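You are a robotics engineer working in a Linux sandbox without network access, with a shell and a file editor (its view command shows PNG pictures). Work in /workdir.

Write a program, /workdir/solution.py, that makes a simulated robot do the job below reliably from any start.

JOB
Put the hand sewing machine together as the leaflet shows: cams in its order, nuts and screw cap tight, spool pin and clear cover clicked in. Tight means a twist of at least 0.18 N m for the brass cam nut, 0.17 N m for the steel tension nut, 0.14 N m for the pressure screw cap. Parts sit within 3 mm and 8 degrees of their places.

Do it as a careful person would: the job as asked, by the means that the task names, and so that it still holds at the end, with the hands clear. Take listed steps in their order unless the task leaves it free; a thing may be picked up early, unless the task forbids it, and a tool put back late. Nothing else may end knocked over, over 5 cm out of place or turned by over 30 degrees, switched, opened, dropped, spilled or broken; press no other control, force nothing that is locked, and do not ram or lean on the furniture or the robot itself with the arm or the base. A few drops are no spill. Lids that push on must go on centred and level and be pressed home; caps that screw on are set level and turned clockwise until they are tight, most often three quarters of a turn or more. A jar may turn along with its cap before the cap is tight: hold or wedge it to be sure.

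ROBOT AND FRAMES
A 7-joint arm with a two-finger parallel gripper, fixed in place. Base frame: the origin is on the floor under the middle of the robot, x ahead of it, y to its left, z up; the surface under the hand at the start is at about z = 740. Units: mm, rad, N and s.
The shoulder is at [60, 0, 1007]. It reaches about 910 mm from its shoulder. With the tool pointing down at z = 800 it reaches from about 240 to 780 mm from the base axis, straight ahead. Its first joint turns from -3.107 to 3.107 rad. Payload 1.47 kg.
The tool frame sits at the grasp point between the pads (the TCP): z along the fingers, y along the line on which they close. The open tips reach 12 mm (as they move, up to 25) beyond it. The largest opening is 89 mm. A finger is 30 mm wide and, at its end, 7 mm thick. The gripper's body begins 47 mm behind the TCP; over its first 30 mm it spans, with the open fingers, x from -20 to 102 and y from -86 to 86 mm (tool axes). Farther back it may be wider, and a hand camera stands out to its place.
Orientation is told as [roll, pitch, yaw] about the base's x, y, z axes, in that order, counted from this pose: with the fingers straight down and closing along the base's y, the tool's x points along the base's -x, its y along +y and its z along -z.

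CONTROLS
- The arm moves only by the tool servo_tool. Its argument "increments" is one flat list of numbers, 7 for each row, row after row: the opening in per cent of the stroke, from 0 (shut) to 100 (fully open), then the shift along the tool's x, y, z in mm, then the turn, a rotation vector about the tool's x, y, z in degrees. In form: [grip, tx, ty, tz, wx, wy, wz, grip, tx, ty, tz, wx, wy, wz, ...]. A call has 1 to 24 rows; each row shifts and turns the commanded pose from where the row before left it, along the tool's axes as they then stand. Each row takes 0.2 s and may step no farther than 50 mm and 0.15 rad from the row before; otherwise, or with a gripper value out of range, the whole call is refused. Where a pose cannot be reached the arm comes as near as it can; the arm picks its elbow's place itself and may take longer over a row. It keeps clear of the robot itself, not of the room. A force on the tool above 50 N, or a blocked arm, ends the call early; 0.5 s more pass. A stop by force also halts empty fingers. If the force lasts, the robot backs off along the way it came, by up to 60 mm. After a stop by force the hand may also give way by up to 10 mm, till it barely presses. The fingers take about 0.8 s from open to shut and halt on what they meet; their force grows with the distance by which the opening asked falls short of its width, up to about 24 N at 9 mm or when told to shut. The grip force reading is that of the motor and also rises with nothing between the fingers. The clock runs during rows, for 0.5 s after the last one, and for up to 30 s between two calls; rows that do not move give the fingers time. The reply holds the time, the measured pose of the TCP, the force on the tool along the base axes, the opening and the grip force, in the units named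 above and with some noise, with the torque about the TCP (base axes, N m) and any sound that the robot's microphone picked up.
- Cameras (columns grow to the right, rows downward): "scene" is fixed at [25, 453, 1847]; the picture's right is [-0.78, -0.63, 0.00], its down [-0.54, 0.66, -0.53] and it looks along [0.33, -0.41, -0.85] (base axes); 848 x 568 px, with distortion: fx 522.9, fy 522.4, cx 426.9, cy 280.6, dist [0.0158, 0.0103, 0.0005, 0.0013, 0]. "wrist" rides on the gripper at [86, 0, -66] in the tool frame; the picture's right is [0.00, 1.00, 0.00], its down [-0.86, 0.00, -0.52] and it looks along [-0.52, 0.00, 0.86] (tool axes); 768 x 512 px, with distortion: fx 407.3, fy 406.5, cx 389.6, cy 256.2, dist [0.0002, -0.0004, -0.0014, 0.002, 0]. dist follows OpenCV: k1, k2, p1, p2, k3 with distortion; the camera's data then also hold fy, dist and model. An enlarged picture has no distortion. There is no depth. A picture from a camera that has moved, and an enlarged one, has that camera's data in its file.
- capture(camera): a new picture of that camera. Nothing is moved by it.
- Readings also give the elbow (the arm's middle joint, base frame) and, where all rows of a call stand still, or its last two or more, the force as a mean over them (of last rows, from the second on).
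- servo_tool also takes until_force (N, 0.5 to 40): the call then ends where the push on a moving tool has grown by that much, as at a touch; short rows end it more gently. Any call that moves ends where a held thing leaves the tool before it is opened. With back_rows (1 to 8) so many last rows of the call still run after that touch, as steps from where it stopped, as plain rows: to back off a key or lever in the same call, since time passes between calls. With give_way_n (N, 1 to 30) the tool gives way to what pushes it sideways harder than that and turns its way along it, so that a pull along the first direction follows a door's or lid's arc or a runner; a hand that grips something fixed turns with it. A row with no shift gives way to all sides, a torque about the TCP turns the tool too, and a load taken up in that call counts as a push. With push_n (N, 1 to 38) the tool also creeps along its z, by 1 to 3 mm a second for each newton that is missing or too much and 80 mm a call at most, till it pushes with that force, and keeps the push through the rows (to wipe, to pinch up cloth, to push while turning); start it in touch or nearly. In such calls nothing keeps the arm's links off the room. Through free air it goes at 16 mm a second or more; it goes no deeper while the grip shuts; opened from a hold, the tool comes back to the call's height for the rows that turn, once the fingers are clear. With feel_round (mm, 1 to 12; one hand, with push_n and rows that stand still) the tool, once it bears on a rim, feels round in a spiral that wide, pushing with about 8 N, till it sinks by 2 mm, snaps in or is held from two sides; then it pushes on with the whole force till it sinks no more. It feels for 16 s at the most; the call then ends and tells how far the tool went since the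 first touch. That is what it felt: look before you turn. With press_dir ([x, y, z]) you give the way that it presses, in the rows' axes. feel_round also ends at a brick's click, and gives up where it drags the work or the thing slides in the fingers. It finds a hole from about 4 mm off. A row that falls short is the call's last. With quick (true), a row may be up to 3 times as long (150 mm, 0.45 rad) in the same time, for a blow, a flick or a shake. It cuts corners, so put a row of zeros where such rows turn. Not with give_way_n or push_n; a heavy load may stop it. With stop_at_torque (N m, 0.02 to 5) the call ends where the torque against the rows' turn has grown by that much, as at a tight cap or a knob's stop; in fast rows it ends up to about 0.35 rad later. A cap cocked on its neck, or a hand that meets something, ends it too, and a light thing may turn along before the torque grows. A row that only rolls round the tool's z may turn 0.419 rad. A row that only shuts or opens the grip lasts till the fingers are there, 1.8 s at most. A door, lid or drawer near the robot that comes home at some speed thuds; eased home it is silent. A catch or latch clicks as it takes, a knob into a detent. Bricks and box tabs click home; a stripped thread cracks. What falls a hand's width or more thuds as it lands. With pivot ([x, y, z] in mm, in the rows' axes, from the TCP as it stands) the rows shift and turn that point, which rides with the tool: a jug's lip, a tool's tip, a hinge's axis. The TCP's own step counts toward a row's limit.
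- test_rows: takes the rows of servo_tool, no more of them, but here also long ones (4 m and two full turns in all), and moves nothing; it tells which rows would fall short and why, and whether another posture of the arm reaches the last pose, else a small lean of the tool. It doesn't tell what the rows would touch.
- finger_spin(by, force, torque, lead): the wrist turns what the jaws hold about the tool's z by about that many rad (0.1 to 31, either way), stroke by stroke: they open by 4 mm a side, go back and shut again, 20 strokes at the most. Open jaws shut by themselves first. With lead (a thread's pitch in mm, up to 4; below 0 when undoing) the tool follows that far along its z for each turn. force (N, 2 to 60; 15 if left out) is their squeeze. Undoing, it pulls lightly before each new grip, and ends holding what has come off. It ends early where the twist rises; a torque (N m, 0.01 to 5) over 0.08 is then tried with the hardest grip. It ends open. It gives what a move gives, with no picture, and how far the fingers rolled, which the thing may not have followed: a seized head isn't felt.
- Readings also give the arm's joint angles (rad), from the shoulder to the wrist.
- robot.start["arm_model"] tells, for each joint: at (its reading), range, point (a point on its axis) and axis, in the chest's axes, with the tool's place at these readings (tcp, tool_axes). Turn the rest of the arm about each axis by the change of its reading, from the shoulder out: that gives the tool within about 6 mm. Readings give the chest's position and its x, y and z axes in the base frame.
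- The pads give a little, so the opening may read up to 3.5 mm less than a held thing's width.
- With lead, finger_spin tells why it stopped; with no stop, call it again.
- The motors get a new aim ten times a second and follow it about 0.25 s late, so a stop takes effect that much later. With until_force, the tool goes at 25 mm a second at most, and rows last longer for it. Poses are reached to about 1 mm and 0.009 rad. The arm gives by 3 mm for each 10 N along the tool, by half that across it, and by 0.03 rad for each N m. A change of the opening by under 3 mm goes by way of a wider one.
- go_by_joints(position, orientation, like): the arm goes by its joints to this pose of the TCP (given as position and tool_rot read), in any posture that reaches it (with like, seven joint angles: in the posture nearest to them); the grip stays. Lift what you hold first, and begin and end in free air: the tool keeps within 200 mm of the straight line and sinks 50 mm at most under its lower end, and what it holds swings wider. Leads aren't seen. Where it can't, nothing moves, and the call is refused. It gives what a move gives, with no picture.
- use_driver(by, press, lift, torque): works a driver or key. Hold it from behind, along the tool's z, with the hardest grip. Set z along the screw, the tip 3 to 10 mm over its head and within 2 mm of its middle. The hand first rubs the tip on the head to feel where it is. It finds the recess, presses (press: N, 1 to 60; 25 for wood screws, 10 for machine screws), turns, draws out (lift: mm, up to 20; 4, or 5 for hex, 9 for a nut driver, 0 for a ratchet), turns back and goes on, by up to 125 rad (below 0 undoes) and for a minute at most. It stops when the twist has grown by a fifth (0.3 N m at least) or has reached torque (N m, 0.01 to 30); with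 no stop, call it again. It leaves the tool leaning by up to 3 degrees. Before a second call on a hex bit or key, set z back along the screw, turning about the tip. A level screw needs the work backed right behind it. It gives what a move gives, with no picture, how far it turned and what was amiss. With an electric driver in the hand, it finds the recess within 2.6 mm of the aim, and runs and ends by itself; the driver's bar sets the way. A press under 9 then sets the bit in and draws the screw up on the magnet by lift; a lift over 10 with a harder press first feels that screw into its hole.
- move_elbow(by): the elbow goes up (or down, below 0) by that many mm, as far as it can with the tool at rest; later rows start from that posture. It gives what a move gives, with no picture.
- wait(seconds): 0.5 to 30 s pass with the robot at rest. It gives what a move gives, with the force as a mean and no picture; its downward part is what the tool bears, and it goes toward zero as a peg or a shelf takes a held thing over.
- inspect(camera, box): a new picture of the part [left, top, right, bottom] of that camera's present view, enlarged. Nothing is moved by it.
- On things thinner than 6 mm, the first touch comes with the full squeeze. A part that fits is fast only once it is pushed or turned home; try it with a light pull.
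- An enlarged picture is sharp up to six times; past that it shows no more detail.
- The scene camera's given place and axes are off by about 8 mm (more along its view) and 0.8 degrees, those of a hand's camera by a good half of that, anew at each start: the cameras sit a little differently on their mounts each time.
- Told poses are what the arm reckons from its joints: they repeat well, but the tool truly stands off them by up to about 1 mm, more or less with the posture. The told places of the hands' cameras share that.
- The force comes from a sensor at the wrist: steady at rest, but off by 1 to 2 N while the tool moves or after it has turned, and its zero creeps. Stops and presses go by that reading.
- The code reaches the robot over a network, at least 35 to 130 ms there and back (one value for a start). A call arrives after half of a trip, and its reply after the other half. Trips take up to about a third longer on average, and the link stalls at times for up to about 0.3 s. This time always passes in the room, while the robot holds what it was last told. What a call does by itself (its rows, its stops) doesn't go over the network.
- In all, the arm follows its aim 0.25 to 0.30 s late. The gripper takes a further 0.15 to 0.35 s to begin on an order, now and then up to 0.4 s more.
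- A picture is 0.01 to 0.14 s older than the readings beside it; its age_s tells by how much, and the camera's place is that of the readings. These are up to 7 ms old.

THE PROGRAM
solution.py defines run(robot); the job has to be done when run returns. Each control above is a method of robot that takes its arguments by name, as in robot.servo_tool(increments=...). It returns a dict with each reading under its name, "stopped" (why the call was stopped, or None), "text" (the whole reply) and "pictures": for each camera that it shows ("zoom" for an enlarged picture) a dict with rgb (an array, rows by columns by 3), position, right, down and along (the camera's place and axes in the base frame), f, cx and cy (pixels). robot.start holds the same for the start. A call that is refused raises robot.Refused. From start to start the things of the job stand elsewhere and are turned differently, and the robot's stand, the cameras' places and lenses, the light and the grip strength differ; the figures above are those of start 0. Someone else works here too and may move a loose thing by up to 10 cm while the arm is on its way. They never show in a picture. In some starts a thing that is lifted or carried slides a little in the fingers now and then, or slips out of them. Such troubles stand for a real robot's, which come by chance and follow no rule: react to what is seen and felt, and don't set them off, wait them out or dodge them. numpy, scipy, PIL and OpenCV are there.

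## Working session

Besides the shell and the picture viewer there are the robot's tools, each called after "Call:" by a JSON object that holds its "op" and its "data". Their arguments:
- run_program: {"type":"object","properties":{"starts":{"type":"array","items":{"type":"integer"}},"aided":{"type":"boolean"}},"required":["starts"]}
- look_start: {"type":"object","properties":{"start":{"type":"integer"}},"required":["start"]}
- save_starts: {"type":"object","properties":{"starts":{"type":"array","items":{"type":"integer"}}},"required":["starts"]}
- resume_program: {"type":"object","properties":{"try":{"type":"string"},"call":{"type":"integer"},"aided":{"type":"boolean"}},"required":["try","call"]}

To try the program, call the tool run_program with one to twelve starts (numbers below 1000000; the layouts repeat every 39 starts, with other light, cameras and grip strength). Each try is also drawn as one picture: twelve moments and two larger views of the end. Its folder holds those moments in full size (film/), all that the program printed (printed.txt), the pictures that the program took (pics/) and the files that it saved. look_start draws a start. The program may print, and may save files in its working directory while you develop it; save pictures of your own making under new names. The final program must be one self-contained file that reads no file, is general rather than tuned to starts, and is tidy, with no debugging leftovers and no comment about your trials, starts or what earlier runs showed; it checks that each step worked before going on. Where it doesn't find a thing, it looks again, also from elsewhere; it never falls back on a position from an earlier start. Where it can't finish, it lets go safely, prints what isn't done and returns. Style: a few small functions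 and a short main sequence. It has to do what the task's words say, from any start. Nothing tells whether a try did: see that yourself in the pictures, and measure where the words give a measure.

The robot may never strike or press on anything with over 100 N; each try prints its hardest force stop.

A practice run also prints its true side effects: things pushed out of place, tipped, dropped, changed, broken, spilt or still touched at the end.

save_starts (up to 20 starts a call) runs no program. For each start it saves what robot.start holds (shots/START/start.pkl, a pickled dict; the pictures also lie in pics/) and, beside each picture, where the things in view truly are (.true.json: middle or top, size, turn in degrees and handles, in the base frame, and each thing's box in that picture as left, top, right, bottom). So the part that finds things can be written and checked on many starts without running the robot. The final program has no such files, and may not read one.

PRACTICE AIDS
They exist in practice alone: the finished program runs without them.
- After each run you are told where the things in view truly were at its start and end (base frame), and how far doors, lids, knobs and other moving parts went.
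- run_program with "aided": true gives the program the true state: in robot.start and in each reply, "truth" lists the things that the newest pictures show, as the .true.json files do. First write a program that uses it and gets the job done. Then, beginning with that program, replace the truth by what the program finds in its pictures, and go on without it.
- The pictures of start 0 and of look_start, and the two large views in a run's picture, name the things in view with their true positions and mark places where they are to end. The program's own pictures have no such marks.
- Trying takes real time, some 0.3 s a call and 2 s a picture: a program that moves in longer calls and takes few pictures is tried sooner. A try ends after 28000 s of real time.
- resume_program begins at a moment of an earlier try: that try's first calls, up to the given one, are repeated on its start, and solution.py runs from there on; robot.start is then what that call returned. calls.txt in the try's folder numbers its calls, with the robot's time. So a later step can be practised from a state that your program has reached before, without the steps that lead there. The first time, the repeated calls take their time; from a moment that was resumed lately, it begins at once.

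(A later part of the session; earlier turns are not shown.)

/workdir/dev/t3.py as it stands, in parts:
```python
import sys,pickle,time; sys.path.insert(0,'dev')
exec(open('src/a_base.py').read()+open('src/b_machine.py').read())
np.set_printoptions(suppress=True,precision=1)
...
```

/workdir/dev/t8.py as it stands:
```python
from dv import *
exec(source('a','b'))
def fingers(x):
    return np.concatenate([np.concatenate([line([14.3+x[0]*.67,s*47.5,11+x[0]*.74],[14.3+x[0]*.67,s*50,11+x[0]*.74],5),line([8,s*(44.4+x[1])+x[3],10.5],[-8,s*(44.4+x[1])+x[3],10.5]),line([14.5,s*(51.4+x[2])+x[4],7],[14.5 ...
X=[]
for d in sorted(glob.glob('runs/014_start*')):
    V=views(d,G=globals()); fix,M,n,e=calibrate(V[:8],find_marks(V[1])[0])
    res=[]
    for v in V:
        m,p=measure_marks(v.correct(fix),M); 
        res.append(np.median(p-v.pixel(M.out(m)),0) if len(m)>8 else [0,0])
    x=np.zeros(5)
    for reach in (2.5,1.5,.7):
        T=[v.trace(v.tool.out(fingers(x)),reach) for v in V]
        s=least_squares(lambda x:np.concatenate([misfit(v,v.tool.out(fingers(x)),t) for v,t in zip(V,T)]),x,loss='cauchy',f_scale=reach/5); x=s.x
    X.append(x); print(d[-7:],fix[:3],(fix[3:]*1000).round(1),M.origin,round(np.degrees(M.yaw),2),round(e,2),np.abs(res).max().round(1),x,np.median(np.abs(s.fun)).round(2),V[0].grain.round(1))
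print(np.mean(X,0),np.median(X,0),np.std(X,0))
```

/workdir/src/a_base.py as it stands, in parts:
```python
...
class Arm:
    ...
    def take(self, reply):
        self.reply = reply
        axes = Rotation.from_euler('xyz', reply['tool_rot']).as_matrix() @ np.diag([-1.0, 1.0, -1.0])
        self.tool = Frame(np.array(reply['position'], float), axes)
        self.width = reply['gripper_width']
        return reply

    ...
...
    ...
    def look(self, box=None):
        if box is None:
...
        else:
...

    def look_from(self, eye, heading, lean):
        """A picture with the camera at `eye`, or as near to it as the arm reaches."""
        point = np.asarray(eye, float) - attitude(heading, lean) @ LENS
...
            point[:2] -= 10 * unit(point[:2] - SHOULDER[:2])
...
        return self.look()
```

```bash
cd /workdir; python3 - <<'E'
s=open('src/a_base.py').read()
s=s.replace("""        self.swing(point, heading, lean)
        return self.look()""","""        self.swing(point, heading, lean)
        self.take(self.robot.wait(seconds=0.5))
        return self.look()""")
open('src/a_base.py','w').write(s)
E
cat src/a_base.py src/b_machine.py dev/col1.py > solution.py
```

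```text
(no output)
```

Call:
{"op": "run_program", "data": {"starts": [13,16,21,22,27,33,35,37], "aided": true}}

```text
start 13: the program ran to its end; ended at 40 s after 35 calls; force stops 0; side effects: none; picture: runs/015_start13/film.png
truly, at the start (base frame, mm): bobbin case middle [270.0, 343.0, 747.0], turned 150.0 degrees; orange bobbin middle [629.0, 207.0, 746.0], turned 123.0 degrees; bobbin cover plate middle [332.0, 445.0, 758.0], turned 180.0 degrees; blue stitch cam middle [457.0, 502.0, 744.0], turned 46.0 degrees; yellow stitch cam middle [583.0, 432.0, 753.0], turned -90.0 degrees; red stitch cam middle [280.0, 519.0, 744.0], turned 144.0 degrees; white stitch cam middle [704.0, 214.0, 744.0], turned 9.0 degrees; green stitch cam middle [427.0, 429.0, 753.0], turned -127.0 degrees; tension disc middle [327.0, -248.0, 758.0], turned -90.0 degrees; tension disc middle [391.0, -248.0, 758.0], turned -90.0 degrees; spring cup middle [497.0, 401.0, 757.0], turned 90.0 degrees; red spool felt middle [455.0, -248.0, 758.0], turned -90.0 degrees; teal thread spool middle [569.0, -440.0, 768.0], turned -105.0 degrees; wooden crank handle middle [327.0, -332.0, 761.0], turned 24.0 degrees; brass cam nut middle [277.0, -278.0, 747.0], turned -54.0 degrees; clear cam cover middle [455.0, -332.0, 779.0], turned -90.0 degrees
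truly, at the end (base frame, mm): bobbin case middle [270.0, 343.0, 747.0], turned 150.0 degrees; orange bobbin middle [629.0, 207.0, 746.0], turned 123.0 degrees; bobbin cover plate middle [332.0, 445.0, 758.0], turned 180.0 degrees; blue stitch cam middle [457.0, 502.0, 744.0], turned 46.0 degrees; yellow stitch cam middle [583.0, 432.0, 753.0], turned -90.0 degrees; red stitch cam middle [280.0, 519.0, 744.0], turned 144.0 degrees; white stitch cam middle [704.0, 214.0, 744.0], turned 9.0 degrees; green stitch cam middle [427.0, 429.0, 753.0], turned -127.0 degrees; tension disc middle [327.0, -248.0, 758.0], turned -90.0 degrees; tension disc middle [391.0, -248.0, 758.0], turned -90.0 degrees; spring cup middle [497.0, 401.0, 757.0], turned 90.0 degrees; red spool felt middle [455.0, -248.0, 758.0], turned -90.0 degrees; teal thread spool middle [569.0, -440.0, 768.0], turned -105.0 degrees; wooden crank handle middle [327.0, -332.0, 761.0], turned 24.0 degrees; brass cam nut middle [277.0, -278.0, 747.0], turned -54.0 degrees; clear cam cover middle [455.0, -332.0, 779.0], turned -90.0 degrees
16 48 398 462

start 16: the program ran to its end; ended at 40 s after 35 calls; force stops 0; side effects: none; picture: runs/015_start16/film.png
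truly, at the start (base frame, mm): bobbin case middle [142.0, 564.0, 756.0], turned -150.0 degrees; orange bobbin middle [312.0, 248.0, 746.0], turned -21.0 degrees; bobbin cover plate middle [175.0, 631.0, 758.0], turned -112.0 degrees; blue stitch cam middle [-5.0, 670.0, 744.0], turned 40.0 degrees; yellow stitch cam middle [43.0, 732.0, 744.0], turned 62.0 degrees; red stitch cam middle [-47.0, 571.0, 744.0], turned -26.0 degrees; white stitch cam middle [573.0, 645.0, 744.0], turned -106.0 degrees; green stitch cam middle [84.0, 532.0, 753.0], turned 61.0 degrees; tension disc middle [513.0, 91.0, 758.0], turned -45.0 degrees; tension disc middle [558.0, 136.0, 758.0], turned -45.0 degrees; spring cup middle [148.0, 392.0, 748.0], turned 146.0 degrees; red spool felt middle [603.0, 182.0, 758.0], turned -45.0 degrees; teal thread spool middle [712.0, 183.0, 777.0], turned -155.0 degrees; wooden crank handle middle [572.0, 32.0, 761.0], turned 136.0 degrees; brass cam nut middle [838.0, 144.0, 747.0], turned 150.0 degrees; clear cam cover middle [663.0, 122.0, 779.0], turned -45.0 degrees
truly, at the end (base frame, mm): bobbin case middle [142.0, 564.0, 756.0], turned -150.0 degrees; orange bobbin middle [312.0, 248.0, 746.0], turned -21.0 degrees; bobbin cover plate middle [175.0, 631.0, 758.0], turned -112.0 degrees; blue stitch cam middle [-5.0, 670.0, 744.0], turned 40.0 degrees; yellow stitch cam middle [43.0, 732.0, 744.0], turned 62.0 degrees; red stitch cam middle [-47.0, 571.0, 744.0], turned -26.0 degrees; white stitch cam middle [573.0, 645.0, 744.0], turned -106.0 degrees; green stitch cam middle [84.0, 532.0, 753.0], turned 61.0 degrees; tension disc middle [558.0, 136.0, 758.0], turned -45.0 degrees; spring cup middle [148.0, 392.0, 748.0], turned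 146.0 degrees; red spool felt middle [603.0, 182.0, 758.0], turned -45.0 degrees; teal thread spool middle [712.0, 183.0, 777.0], turned -155.0 degrees; brass cam nut middle [838.0, 144.0, 747.0], turned 150.0 degrees; clear cam cover middle [663.0, 122.0, 779.0], turned -45.0 degrees; steel tension nut middle [617.0, 409.0, 747.0], turned -32.0 degrees; pressure screw cap middle [98.0, 677.0, 761.0], turned 91.0 degrees
16 48 466 533

start 21: the program ran to its end; ended at 39 s after 35 calls; force stops 0; side effects: none; picture: runs/015_start21/film.png
truly, at the start (base frame, mm): bobbin case middle [489.0, 426.0, 747.0], turned 24.0 degrees; orange bobbin middle [382.0, 341.0, 755.0], turned -17.0 degrees; bobbin cover plate middle [561.0, 242.0, 758.0], turned -90.0 degrees; blue stitch cam middle [300.0, 435.0, 744.0], turned 83.0 degrees; yellow stitch cam middle [625.0, 326.0, 753.0], turned -90.0 degrees; red stitch cam middle [297.0, 12.0, 744.0], turned -65.0 degrees; white stitch cam middle [561.0, 326.0, 753.0], turned -90.0 degrees; green stitch cam middle [433.0, 326.0, 753.0], turned -90.0 degrees; tension disc middle [320.0, -363.0, 758.0], turned -87.0 degrees; tension disc middle [384.0, -360.0, 758.0], turned -87.0 degrees; spring cup middle [274.0, 164.0, 748.0], turned -96.0 degrees; red spool felt middle [448.0, -357.0, 758.0], turned -87.0 degrees; teal thread spool middle [516.0, -438.0, 777.0], turned -87.0 degrees; wooden crank handle middle [324.0, -447.0, 761.0], turned 93.0 degrees; brass cam nut middle [564.0, -342.0, 755.0], turned 9.0 degrees; clear cam cover middle [452.0, -441.0, 779.0], turned -87.0 degrees
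truly, at the end (base frame, mm): bobbin case middle [489.0, 426.0, 747.0], turned 24.0 degrees; orange bobbin middle [382.0, 341.0, 755.0], turned -17.0 degrees; bobbin cover plate middle [561.0, 242.0, 758.0], turned -90.0 degrees; blue stitch cam middle [300.0, 435.0, 744.0], turned 83.0 degrees; yellow stitch cam middle [625.0, 326.0, 753.0], turned -90.0 degrees; red stitch cam middle [297.0, 12.0, 744.0], turned -65.0 degrees; white stitch cam middle [561.0, 326.0, 753.0], turned -90.0 degrees; green stitch cam middle [433.0, 326.0, 753.0], turned -90.0 degrees; tension disc middle [384.0, -360.0, 758.0], turned -87.0 degrees; spring cup middle [274.0, 164.0, 748.0], turned -96.0 degrees; red spool felt middle [448.0, -357.0, 758.0], turned -87.0 degrees; teal thread spool middle [516.0, -438.0, 777.0], turned -87.0 degrees; brass cam nut middle [564.0, -342.0, 755.0], turned 9.0 degrees; clear cam cover middle [452.0, -441.0, 779.0], turned -87.0 degrees; steel tension nut middle [540.0, -533.0, 747.0], turned -93.0 degrees; pressure screw cap middle [705.0, 127.0, 752.0], turned 147.0 degrees
17 48 401 467

start 22: the program ran to its end; ended at 42 s after 35 calls; force stops 0; side effects: none; picture: runs/015_start22/film.png
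truly, at the start (base frame, mm): bobbin case middle [623.0, 218.0, 747.0], turned -85.0 degrees; orange bobbin middle [466.0, 329.0, 755.0], turned -33.0 degrees; bobbin cover plate middle [519.0, 348.0, 758.0], turned -90.0 degrees; blue stitch cam middle [418.0, 425.0, 753.0], turned 71.0 degrees; yellow stitch cam middle [429.0, 525.0, 744.0], turned -140.0 degrees; red stitch cam middle [400.0, 345.0, 753.0], turned 16.0 degrees; white stitch cam middle [317.0, 344.0, 753.0], turned -58.0 degrees; green stitch cam middle [279.0, 499.0, 744.0], turned 134.0 degrees; tension disc middle [312.0, -241.0, 758.0], turned -89.0 degrees; tension disc middle [376.0, -240.0, 758.0], turned -89.0 degrees; spring cup middle [758.0, 150.0, 748.0], turned 53.0 degrees; red spool felt middle [440.0, -239.0, 758.0], turned -89.0 degrees; teal thread spool middle [585.0, -249.0, 777.0], turned -13.0 degrees; wooden crank handle middle [313.0, -324.0, 761.0], turned 66.0 degrees; brass cam nut middle [537.0, -213.0, 755.0], turned -160.0 degrees; clear cam cover middle [565.0, -426.0, 770.0], turned 17.0 degrees
truly, at the end (base frame, mm): bobbin case middle [623.0, 218.0, 747.0], turned -85.0 degrees; orange bobbin middle [466.0, 329.0, 755.0], turned -33.0 degrees; bobbin cover plate middle [519.0, 348.0, 758.0], turned -90.0 degrees; blue stitch cam middle [418.0, 425.0, 753.0], turned 71.0 degrees; yellow stitch cam middle [429.0, 525.0, 744.0], turned -140.0 degrees; red stitch cam middle [400.0, 345.0, 753.0], turned 16.0 degrees; white stitch cam middle [317.0, 344.0, 753.0], turned -58.0 degrees; green stitch cam middle [279.0, 499.0, 744.0], turned 134.0 degrees; tension disc middle [376.0, -240.0, 758.0], turned -89.0 degrees; spring cup middle [758.0, 150.0, 748.0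], turned 53.0 degrees; red spool felt middle [440.0, -239.0, 758.0], turned -89.0 degrees; teal thread spool middle [585.0, -249.0, 777.0], turned -13.0 degrees; brass cam nut middle [537.0, -213.0, 755.0], turned -160.0 degrees; clear cam cover middle [565.0, -426.0, 770.0], turned 17.0 degrees; steel tension nut middle [619.0, -114.0, 747.0], turned 8.0 degrees; pressure screw cap middle [583.0, 348.0, 761.0], turned -90.0 degrees
17 48 399 463

start 27: the program ran to its end; ended at 39 s after 35 calls; force stops 0; side effects: none; picture: runs/015_start27/film.png
truly, at the start (base frame, mm): bobbin case middle [398.0, 433.0, 747.0], turned 124.0 degrees; orange bobbin middle [290.0, 266.0, 755.0], turned 153.0 degrees; bobbin cover plate middle [469.0, 248.0, 758.0], turned -90.0 degrees; blue stitch cam middle [364.0, 312.0, 753.0], turned -72.0 degrees; yellow stitch cam middle [533.0, 332.0, 753.0], turned -90.0 degrees; red stitch cam middle [243.0, 23.0, 744.0], turned -21.0 degrees; white stitch cam middle [469.0, 332.0, 753.0], turned -90.0 degrees; green stitch cam middle [249.0, 404.0, 744.0], turned -142.0 degrees; tension disc middle [279.0, -372.0, 758.0], turned -89.0 degrees; tension disc middle [343.0, -371.0, 758.0], turned -89.0 degrees; spring cup middle [296.0, 323.0, 757.0], turned -77.0 degrees; red spool felt middle [407.0, -369.0, 758.0], turned -89.0 degrees; teal thread spool middle [540.0, -392.0, 777.0], turned 95.0 degrees; wooden crank handle middle [281.0, -456.0, 761.0], turned 91.0 degrees; brass cam nut middle [577.0, -195.0, 747.0], turned -53.0 degrees; clear cam cover middle [493.0, -463.0, 779.0], turned 95.0 degrees
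truly, at the end (base frame, mm): bobbin case middle [398.0, 433.0, 747.0], turned 124.0 degrees; orange bobbin middle [290.0, 266.0, 755.0], turned 153.0 degrees; bobbin cover plate middle [469.0, 248.0, 758.0], turned -90.0 degrees; blue stitch cam middle [364.0, 312.0, 753.0], turned -72.0 degrees; yellow stitch cam middle [533.0, 332.0, 753.0], turned -90.0 degrees; white stitch cam middle [469.0, 332.0, 753.0], turned -90.0 degrees; green stitch cam middle [249.0, 404.0, 744.0], turned -142.0 degrees; tension disc middle [279.0, -372.0, 758.0], turned -89.0 degrees; tension disc middle [343.0, -371.0, 758.0], turned -89.0 degrees; spring cup middle [296.0, 323.0, 757.0], turned -77.0 degrees; red spool felt middle [407.0, -369.0, 758.0], turned -89.0 degrees; teal thread spool middle [540.0, -392.0, 777.0], turned 95.0 degrees; wooden crank handle middle [281.0, -456.0, 761.0], turned 91.0 degrees; brass cam nut middle [577.0, -195.0, 747.0], turned -53.0 degrees; clear cam cover middle [493.0, -463.0, 779.0], turned 95.0 degrees; steel tension nut middle [564.0, -253.0, 747.0], turned 101.0 degrees
17 47 464 531

start 33: the program ran to its end; ended at 39 s after 35 calls; force stops 0; side effects: none; picture: runs/015_start33/film.png
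truly, at the start (base frame, mm): bobbin case middle [273.0, 465.0, 747.0], turned 24.0 degrees; orange bobbin middle [595.0, 145.0, 746.0], turned -38.0 degrees; bobbin cover plate middle [469.0, 298.0, 758.0], turned -90.0 degrees; blue stitch cam middle [236.0, 229.0, 744.0], turned -70.0 degrees; yellow stitch cam middle [533.0, 382.0, 753.0], turned -90.0 degrees; red stitch cam middle [424.0, 460.0, 744.0], turned -114.0 degrees; white stitch cam middle [355.0, 474.0, 744.0], turned 102.0 degrees; green stitch cam middle [357.0, 385.0, 753.0], turned 94.0 degrees; tension disc middle [261.0, -295.0, 758.0], turned -88.0 degrees; tension disc middle [324.0, -293.0, 758.0], turned -88.0 degrees; spring cup middle [379.0, 324.0, 757.0], turned -67.0 degrees; red spool felt middle [388.0, -290.0, 758.0], turned -88.0 degrees; teal thread spool middle [484.0, -317.0, 777.0], turned -117.0 degrees; wooden crank handle middle [263.0, -379.0, 761.0], turned 93.0 degrees; brass cam nut middle [517.0, -490.0, 747.0], turned 143.0 degrees; clear cam cover middle [391.0, -374.0, 779.0], turned -88.0 degrees
truly, at the end (base frame, mm): bobbin case middle [273.0, 465.0, 747.0], turned 24.0 degrees; orange bobbin middle [595.0, 145.0, 746.0], turned -38.0 degrees; bobbin cover plate middle [469.0, 298.0, 758.0], turned -90.0 degrees; blue stitch cam middle [236.0, 229.0, 744.0], turned -70.0 degrees; yellow stitch cam middle [533.0, 382.0, 753.0], turned -90.0 degrees; red stitch cam middle [424.0, 460.0, 744.0], turned -114.0 degrees; white stitch cam middle [355.0, 474.0, 744.0], turned 102.0 degrees; green stitch cam middle [357.0, 385.0, 753.0], turned 94.0 degrees; tension disc middle [261.0, -295.0, 758.0], turned -88.0 degrees; tension disc middle [324.0, -293.0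, 758.0], turned -88.0 degrees; spring cup middle [379.0, 324.0, 757.0], turned -67.0 degrees; red spool felt middle [388.0, -290.0, 758.0], turned -88.0 degrees; teal thread spool middle [484.0, -317.0, 777.0], turned -117.0 degrees; wooden crank handle middle [263.0, -379.0, 761.0], turned 93.0 degrees; brass cam nut middle [517.0, -490.0, 747.0], turned 143.0 degrees; clear cam cover middle [391.0, -374.0, 779.0], turned -88.0 degrees
16 48 468 539

start 35: the program ran to its end; ended at 39 s after 35 calls; force stops 0; side effects: none; picture: runs/015_start35/film.png
truly, at the start (base frame, mm): bobbin case middle [376.0, 486.0, 747.0], turned -112.0 degrees; orange bobbin middle [300.0, 109.0, 746.0], turned -168.0 degrees; bobbin cover plate middle [708.0, 179.0, 749.0], turned -119.0 degrees; blue stitch cam middle [493.0, 478.0, 744.0], turned 98.0 degrees; yellow stitch cam middle [583.0, 382.0, 753.0], turned -90.0 degrees; red stitch cam middle [327.0, 382.0, 753.0], turned -90.0 degrees; white stitch cam middle [349.0, 284.0, 753.0], turned 151.0 degrees; green stitch cam middle [403.0, 371.0, 753.0], turned -170.0 degrees; tension disc middle [328.0, -322.0, 758.0], turned -96.0 degrees; tension disc middle [392.0, -329.0, 758.0], turned -96.0 degrees; spring cup middle [467.0, 398.0, 757.0], turned -150.0 degrees; red spool felt middle [456.0, -335.0, 758.0], turned -96.0 degrees; teal thread spool middle [534.0, -332.0, 777.0], turned 151.0 degrees; wooden crank handle middle [320.0, -406.0, 761.0], turned 84.0 degrees; brass cam nut middle [272.0, -221.0, 747.0], turned -109.0 degrees; clear cam cover middle [447.0, -419.0, 779.0], turned -96.0 degrees
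truly, at the end (base frame, mm): bobbin case middle [376.0, 486.0, 747.0], turned -112.0 degrees; orange bobbin middle [300.0, 109.0, 746.0], turned -168.0 degrees; bobbin cover plate middle [708.0, 179.0, 749.0], turned -119.0 degrees; blue stitch cam middle [493.0, 478.0, 744.0], turned 98.0 degrees; yellow stitch cam middle [583.0, 382.0, 753.0], turned -90.0 degrees; red stitch cam middle [327.0, 382.0, 753.0], turned -90.0 degrees; white stitch cam middle [349.0, 284.0, 753.0], turned 151.0 degrees; green stitch cam middle [403.0, 371.0, 753.0], turned -170.0 degrees; tension disc middle [328.0, -322.0, 758.0], turned -96.0 degrees; tension disc middle [392.0, -329.0, 758.0], turned -96.0 degrees; spring cup middle [467.0, 398.0, 757.0], turned -150.0 degrees; red spool felt middle [456.0, -335.0, 758.0], turned -96.0 degrees; teal thread spool middle [534.0, -332.0, 777.0], turned 151.0 degrees; brass cam nut middle [272.0, -221.0, 747.0], turned -109.0 degrees; clear cam cover middle [447.0, -419.0, 779.0], turned -96.0 degrees; steel tension nut middle [573.0, -387.0, 755.0], turned 36.0 degrees
16 48 400 463

start 37: the program ran to its end; ended at 38 s after 35 calls; force stops 0; side effects: none; picture: runs/015_start37/film.png
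truly, at the start (base frame, mm): bobbin case middle [206.0, 293.0, 747.0], turned 179.0 degrees; orange bobbin middle [70.0, 613.0, 755.0], turned 174.0 degrees; bobbin cover plate middle [399.0, 628.0, 749.0], turned 159.0 degrees; blue stitch cam middle [111.0, 544.0, 753.0], turned -143.0 degrees; yellow stitch cam middle [188.0, 716.0, 753.0], turned -45.0 degrees; red stitch cam middle [-83.0, 553.0, 744.0], turned -53.0 degrees; white stitch cam middle [143.0, 670.0, 753.0], turned -45.0 degrees; green stitch cam middle [34.0, 702.0, 744.0], turned 12.0 degrees; tension disc middle [477.0, 56.0, 758.0], turned -45.0 degrees; tension disc middle [523.0, 101.0, 758.0], turned -45.0 degrees; spring cup middle [20.0, 414.0, 748.0], turned 79.0 degrees; red spool felt middle [568.0, 146.0, 758.0], turned -45.0 degrees; teal thread spool middle [672.0, 167.0, 777.0], turned 119.0 degrees; wooden crank handle middle [537.0, -4.0, 761.0], turned 62.0 degrees; brass cam nut middle [500.0, -46.0, 747.0], turned 26.0 degrees; clear cam cover middle [627.0, 87.0, 779.0], turned -45.0 degrees
truly, at the end (base frame, mm): bobbin case middle [206.0, 293.0, 747.0], turned 179.0 degrees; orange bobbin middle [70.0, 613.0, 755.0], turned 174.0 degrees; bobbin cover plate middle [399.0, 628.0, 749.0], turned 159.0 degrees; blue stitch cam middle [111.0, 544.0, 753.0], turned -143.0 degrees; yellow stitch cam middle [188.0, 716.0, 753.0], turned -45.0 degrees; red stitch cam middle [-83.0, 553.0, 744.0], turned -53.0 degrees; white stitch cam middle [143.0, 670.0, 753.0], turned -45.0 degrees; green stitch cam middle [34.0, 702.0, 744.0], turned 12.0 degrees; tension disc middle [477.0, 56.0, 758.0], turned -45.0 degrees; tension disc middle [523.0, 101.0, 758.0], turned -45.0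 degrees; spring cup middle [20.0, 414.0, 748.0], turned 79.0 degrees; red spool felt middle [568.0, 146.0, 758.0], turned -45.0 degrees; teal thread spool middle [672.0, 167.0, 777.0], turned 119.0 degrees; wooden crank handle middle [537.0, -4.0, 761.0], turned 62.0 degrees; brass cam nut middle [500.0, -46.0, 747.0], turned 26.0 degrees; clear cam cover middle [627.0, 87.0, 779.0], turned -45.0 degrees
16 48 466 530
```

```bash
cd /workdir; sed -i 's/014_start/015_start/' dev/t8.py; python3 dev/t8.py
```

```text
start13 [-0.63  0.32  3.02] [4.8 3.2 8.2] [484.76  83.14 739.81] -89.83 0.05 0.6 [-0.56 -0.02  0.56  1.41  1.43] 0.18 2.8
start16 [ 0.02  0.66 -2.86] [-9.3 -5.4 -3. ] [391.48 437.24 740.  ] -45.01 0.09 0.5 [ 0.29 -0.22  0.97  1.12  1.11] 0.18 3.0
start21 [-1.52 -2.39  0.99] [-3.7  0.9 -8.4] [484.39 -13.13 744.05] -90.01 0.09 1.9 [-1.66 -0.06 -0.34 -0.67 -0.59] 0.11 3.0
start22 [1.13 2.65 1.64] [ 6.5  5.5 -0.1] [485.7   83.62 740.15] -89.91 0.08 0.3 [ 0.46 -0.29  1.12  0.41  0.41] 0.2 3.0
start27 [0.29 2.21 3.97] [ 4.8  2.3 -2.9] [435.28 -14.69 740.44] -89.98 0.05 0.5 [-0.15  0.45  1.26 -1.08 -1.11] 0.14 3.4
start33 [-1.   -3.23  7.64] [ 7.  -0.3  5.8] [435.7   32.17 740.  ] -90.01 0.09 0.6 [ 0.92 -0.3   1.26  1.54  1.58] 0.23 2.5
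start35 [ 0.35 -5.44  5.32] [ 1.5 -7.3  3.3] [485.51  32.58 739.95] -89.98 0.07 0.2 [ 0.59 -0.15  1.3   1.32  1.32] 0.19 2.9
start37 [ 1.79 -0.83 -3.98] [0.5 2.4 2.4] [355.36 401.47 740.09] -45.04 0.07 0.9 [0.65 0.1  1.41 1.23 1.15] 0.21 3.5
[ 0.07 -0.06  0.94  0.66  0.66] [ 0.37 -0.11  1.19  1.18  1.13] [0.79 0.23 0.54 0.94 0.94]
```

```bash
cd /workdir; ls; ls src dev runs; cat src/a_base.py
```

```text
dev
pics
runs
shots
solution.py
src
start0
v
dev:
col1.py
dv.py
exp1.py
exp2.py
exp3.py
lib0.py
lib1.py
m0.py
m1.py
mont.py
p1.py
t1.py
t2.py
t3.py
t4.py
t5.py
t6.py
t7.py
t8.py
truth.py
vis0.py
x0.npy

runs:
003_start0
004_start0
005_start0
006_start0
007_start0
008_start0
009_start0
010_start0
010_start39
011_start0
012_start0
013_start1
013_start11
013_start14
013_start7
014_start0
014_start1
014_start10
014_start11
014_start2
014_start3
014_start4
014_start5
014_start6
014_start7
014_start8
014_start9
015_start13
015_start16
015_start21
015_start22
015_start27
015_start33
015_start35
015_start37

src:
a_base.py
b_machine.py
"""Puts the hand sewing machine together as its leaflet shows, guided by the wrist camera and by touch."""
from collections import namedtuple
from functools import cached_property

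import cv2
import numpy as np
from scipy.optimize import least_squares, linear_sum_assignment
from scipy.spatial.transform import Rotation

TABLE = 740.0                       # height of the table top; the calibration refines it
TRAVEL = 1120.0                     # at this height the hand and its load pass over everything
SHOULDER = np.array([60.0, 0.0, 1007.0])
UPPER_ARM, FOREARM = 297.7, 351.2
SHORTEST, LONGEST = 150.0, 628.0
LENS = np.array([86.0, 0.0, -66.0])  # the wrist camera's place in the tool frame
UP = np.array([0.0, 0.0, 1.0])
STROKE = 88.8


class Failed(Exception):
    """A step did not work."""


# ---------------------------------------------------------------- geometry

def turn(angle):
    return Rotation.from_euler('z', angle).as_matrix()


def attitude(heading, lean=0.0):
    """Tool axes: the camera side faces `heading`, and the hand's body tips that way by `lean`."""
    return Rotation.from_euler('ZY', [heading, lean]).as_matrix() @ np.diag([1.0, -1.0, -1.0])


def azimuth(point):
    return np.arctan2(point[1] - SHOULDER[1], point[0] - SHOULDER[0])


def wrap(angle, period=2 * np.pi):
    return (angle + period / 2) % period - period / 2


def unit(vector):
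    return vector / (np.linalg.norm(vector, axis=-1, keepdims=True) + 1e-12)


def grid(xs, ys, z):
    x, y = np.meshgrid(xs, ys)
    return np.stack([x, y, np.full(x.shape, float(z))], -1)


class Frame(namedtuple('Frame', 'origin axes')):
    """A right-handed frame within the base frame."""

    def out(self, *point):
        return self.origin + np.asarray(point if len(point) == 3 else point[0], float) @ self.axes.T

    def into(self, point):
        return (np.asarray(point, float) - self.origin) @ self.axes

    @property
    def yaw(self):
        return np.arctan2(self.axes[1, 0], self.axes[0, 0])


def skeleton(point, heading, lean):
    """The wrist joint and the raised elbow for a tool pose, and the joint angles that roughly give them."""
    along = attitude(heading, lean)[:, 2]
    flange = np.asarray(point, float) - 246.8 * along
    side = azimuth(flange)
    outward = turn(side)[:, 0]
    wrist = flange - 76 * unit(outward - (outward @ along) * along)
    span = np.linalg.norm(wrist - SHOULDER)
    rise, bend = np.arccos(np.clip([(UPPER_ARM ** 2 + span ** 2 - FOREARM ** 2) / (2 * UPPER_ARM * span),
                                    (span ** 2 - UPPER_ARM ** 2 - FOREARM ** 2) / (2 * UPPER_ARM * FOREARM)], -1, 1))
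    tilt = np.arctan2((wrist - SHOULDER) @ outward, wrist[2] - SHOULDER[2]) - rise
    elbow = SHOULDER + UPPER_ARM * (np.sin(tilt) * outward + np.cos(tilt) * UP)
    pitch = np.pi + lean * np.cos(heading - side) - tilt - bend - 0.22
    return wrist, elbow, [side, tilt - 0.18, 0.0, bend + 0.4, 0.0, pitch, side - heading]


def stretch(point, heading, lean):
    """Distance from the shoulder to the wrist joint; the arm works between SHORTEST and LONGEST."""
    return np.linalg.norm(skeleton(point, heading, lean)[0] - SHOULDER)


# ---------------------------------------------------------------- pictures

class View:
    """One picture with its camera; `fix` is how the camera truly sits on its mount."""

    def __init__(self, picture, fix, tool=None):
        self.rgb, self.tool = np.asarray(picture['rgb']), tool
        left, _, right = np.linalg.svd(np.array([picture['right'], picture['down'], picture['along']], float).T)
        self.told = Frame(np.array(picture['position'], float), left @ right)
        self.focal = np.array([picture['f'], picture.get('fy', picture['f'])])
        self.centre = np.array([picture['cx'], picture['cy']])
        self.dist = np.array(picture.get('dist', np.zeros(5)), float)
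        self.correct(fix)

    def correct(self, fix):
        self.eye = Frame(self.told.out(fix[:3]), self.told.axes @ Rotation.from_rotvec(fix[3:]).as_matrix())
        return self

    def pixel(self, points):
        q = self.eye.into(points)
        x, y = np.moveaxis(np.clip(q[..., :2] / np.maximum(q[..., 2:], 1), -3, 3), -1, 0)
        k1, k2, p1, p2, _ = self.dist
        r = x * x + y * y
        gain = 1 + k1 * r + k2 * r * r + 2 * p1 * y + 2 * p2 * x
        return np.stack([x * gain + p2 * r, y * gain + p1 * r], -1) * self.focal + self.centre

    def rays(self, pixels):
        lens = np.array([[self.focal[0], 0, self.centre[0]], [0, self.focal[1], self.centre[1]], [0, 0, 1]])
        flat = cv2.undistortPoints(np.asarray(pixels, float).reshape(-1, 1, 2), lens, self.dist)[:, 0]
        return np.c_[flat, np.ones(len(flat))] @ self.eye.axes.T

    def sample(self, points):
        """Colours at a two-dimensional array of points; NaN outside the picture."""
        where = self.pixel(points).astype(np.float32)
        return cv2.remap(self.rgb.astype(np.float32), where[..., 0], where[..., 1], cv2.INTER_LINEAR,
                         borderMode=cv2.BORDER_CONSTANT, borderValue=(np.nan,) * 3)

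    def trace(self, edges, reach):
        """For edge elements (pairs of near points): the picture's edge within `reach` mm across each.

        Returns the pixels found, the normals, and weights that turn pixels into mm (0 where no edge shows)."""
        ends = self.pixel(edges)
        normals = unit((ends[:, 1] - ends[:, 0]) @ [[0, 1], [-1, 0]])
        scale = self.focal[0] / self.eye.into(edges[:, 0])[:, 2].mean()
        steps = np.arange(-int(reach * scale) - 3, int(reach * scale) + 3.1, 0.5)
        where = (ends[:, :1] + normals[:, None] * steps[:, None]).astype(np.float32)
        profile = cv2.remap(self.soft, where[..., 0], where[..., 1], cv2.INTER_CUBIC, borderMode=cv2.BORDER_REPLICATE)
        slope = np.linalg.norm(profile[:, 2:] - profile[:, :-2], axis=2)
        crest = (slope[:, 1:-1] >= slope[:, 2:]) & (slope[:, 1:-1] >= slope[:, :-2])
        liking = np.sqrt(slope[:, 1:-1]) * np.exp(-0.5 * (steps[2:-2] / (reach * scale)) ** 2) * crest
        best = liking.argmax(1)
        before, at, after = (slope[np.arange(len(best)), best + k] for k in range(3))
        shift = steps[best + 2] + np.clip(0.25 * (before - after) / np.minimum(before - 2 * at + after, -1e-6), -1, 1)
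        shown = (at > self.grain) & (liking.max(1) > 0) & self.holds(ends[:, 0])
        return ends[:, 0] + normals * shift[:, None], normals, shown / scale

    def holds(self, pixels, margin=4):
        return ((pixels > margin) & (pixels < np.array(self.rgb.shape[1::-1]) - margin)).all(-1)

    @cached_property
    def soft(self):
        return cv2.GaussianBlur(np.sqrt(self.rgb.astype(np.float32)) * 16, (0, 0), 1.2)

    @cached_property
    def grain(self):
        """The slope that an edge must have to stand out from the picture's noise."""
        return 1.0 + 3 * np.median(np.linalg.norm(np.diff(self.soft[::8], axis=1), axis=2))


def misfit(view, edges, traced):
    """How far, in mm, the edge elements lie from the traced edges."""
    pixels, normals, weights = traced
    return ((view.pixel(edges[:, 0]) - pixels) * normals).sum(1) * weights


def line(start, end, count=10):
    """Edge elements along a straight line."""
    points = np.linspace(start, end, count)
    return np.stack([points, points + 0.1 * unit(points[-1] - points[0])], 1)


# ---------------------------------------------------------------- the arm

class Arm:
    """Keeps track of the commanded pose (point, heading, lean) and turns goals into servo rows."""

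    def __init__(self, robot):
        self.robot, self.fix, self.opening = robot, np.zeros(6), STROKE
        self.take(robot.start)
        self.resync()

    def take(self, reply):
        self.reply = reply
        axes = Rotation.from_euler('xyz', reply['tool_rot']).as_matrix() @ np.diag([-1.0, 1.0, -1.0])
        self.tool = Frame(np.array(reply['position'], float), axes)
        self.width = reply['gripper_width']
        return reply

    def resync(self):
        self.point, self.axes = self.tool
        heading = np.arctan2(self.axes[0, 1], -self.axes[1, 1])
        unwound = azimuth(self.point) - self.reply['joint angles'][6]
        self.heading = unwound + wrap(heading - unwound)
        self.lean = np.arctan2(-self.axes[2, 0], -self.axes[2, 2])

    def servo(self, rows, **options):
        """Rows of shift and turn at the present opening; True if the robot ended them early."""
        grip = float(np.clip(self.opening / STROKE * 100, 0, 100))
        for first in range(0, len(rows), 24):
            numbers = [float(v) for row in rows[first:first + 24] for v in (grip, *row)]
            if self.take(self.robot.servo_tool(increments=numbers, **options))['stopped']:
                return True
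        return False

    def follow(self, poses, step=45.0, **options):
        """Go through (point, heading, lean) poses in straight lines; True if the last was reached."""
        rows, last, at, axes = [], np.r_[self.point, self.heading, self.lean], self.point, self.axes
        for pose in (np.r_[tuple(p)] for p in poses):
            change = pose - last
            count = max(1, int(np.ceil(max(np.linalg.norm(change[:3]) / step, np.linalg.norm(change[3:]) / 0.135))))
            for between in np.linspace(last, pose, count + 1)[1:]:
                turned = attitude(*between[3:])
                spin = Rotation.from_matrix(axes.T @ turned).as_rotvec(degrees=True)
                rows.append([*(between[:3] - at) @ axes, *spin])
                at, axes = between[:3], turned
            last = pose
        stopped = self.servo(rows, **options)
        on_line = stopped and "row's line" in self.reply['stopped']
        if on_line:
            way = unit(at - self.point)
            at = self.point + way * ((self.tool.origin - self.point) @ way)
        if on_line or not (stopped or 'out of reach' in self.reply['text']):
            self.point, self.axes, self.heading, self.lean = at, axes, last[3], last[4]
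            return not stopped
        self.resync()
        return False

    def move(self, point, heading=None, lean=None, **options):
        heading = self.heading if heading is None else heading
        return self.follow([(point, heading, self.lean if lean is None else lean)], **options)

    def swing(self, point, heading, lean):
        """Go by the joints to a pose in free air, ending with the elbow up."""
        angles = Rotation.from_matrix(attitude(heading, lean) @ np.diag([-1.0, 1.0, -1.0])).as_euler('xyz')
        like = [float(v) for v in skeleton(point, heading, lean)[2]]
        try:
            self.take(self.robot.go_by_joints(position=[float(v) for v in point], orientation=angles.tolist(), like=like))
        except self.robot.Refused:
            return self.move(point, heading, lean)
        self.point, self.axes, self.heading, self.lean = np.array(point, float), attitude(heading, lean), heading, lean

    def look(self, box=None):
        if box is None:
            picture = self.robot.capture(camera='wrist')['pictures']['wrist']
        else:
            picture = self.robot.inspect(camera='wrist', box=[int(v) for v in box])['pictures']['zoom']
        return View(picture, self.fix, self.tool)

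    def look_from(self, eye, heading, lean):
        """A picture with the camera at `eye`, or as near to it as the arm reaches."""
        point = np.asarray(eye, float) - attitude(heading, lean) @ LENS
        while stretch(point, heading, lean) > LONGEST - 15:
            point[:2] -= 10 * unit(point[:2] - SHOULDER[:2])
        self.swing(point, heading, lean)
        self.take(self.robot.wait(seconds=0.5))
        return self.look()
```

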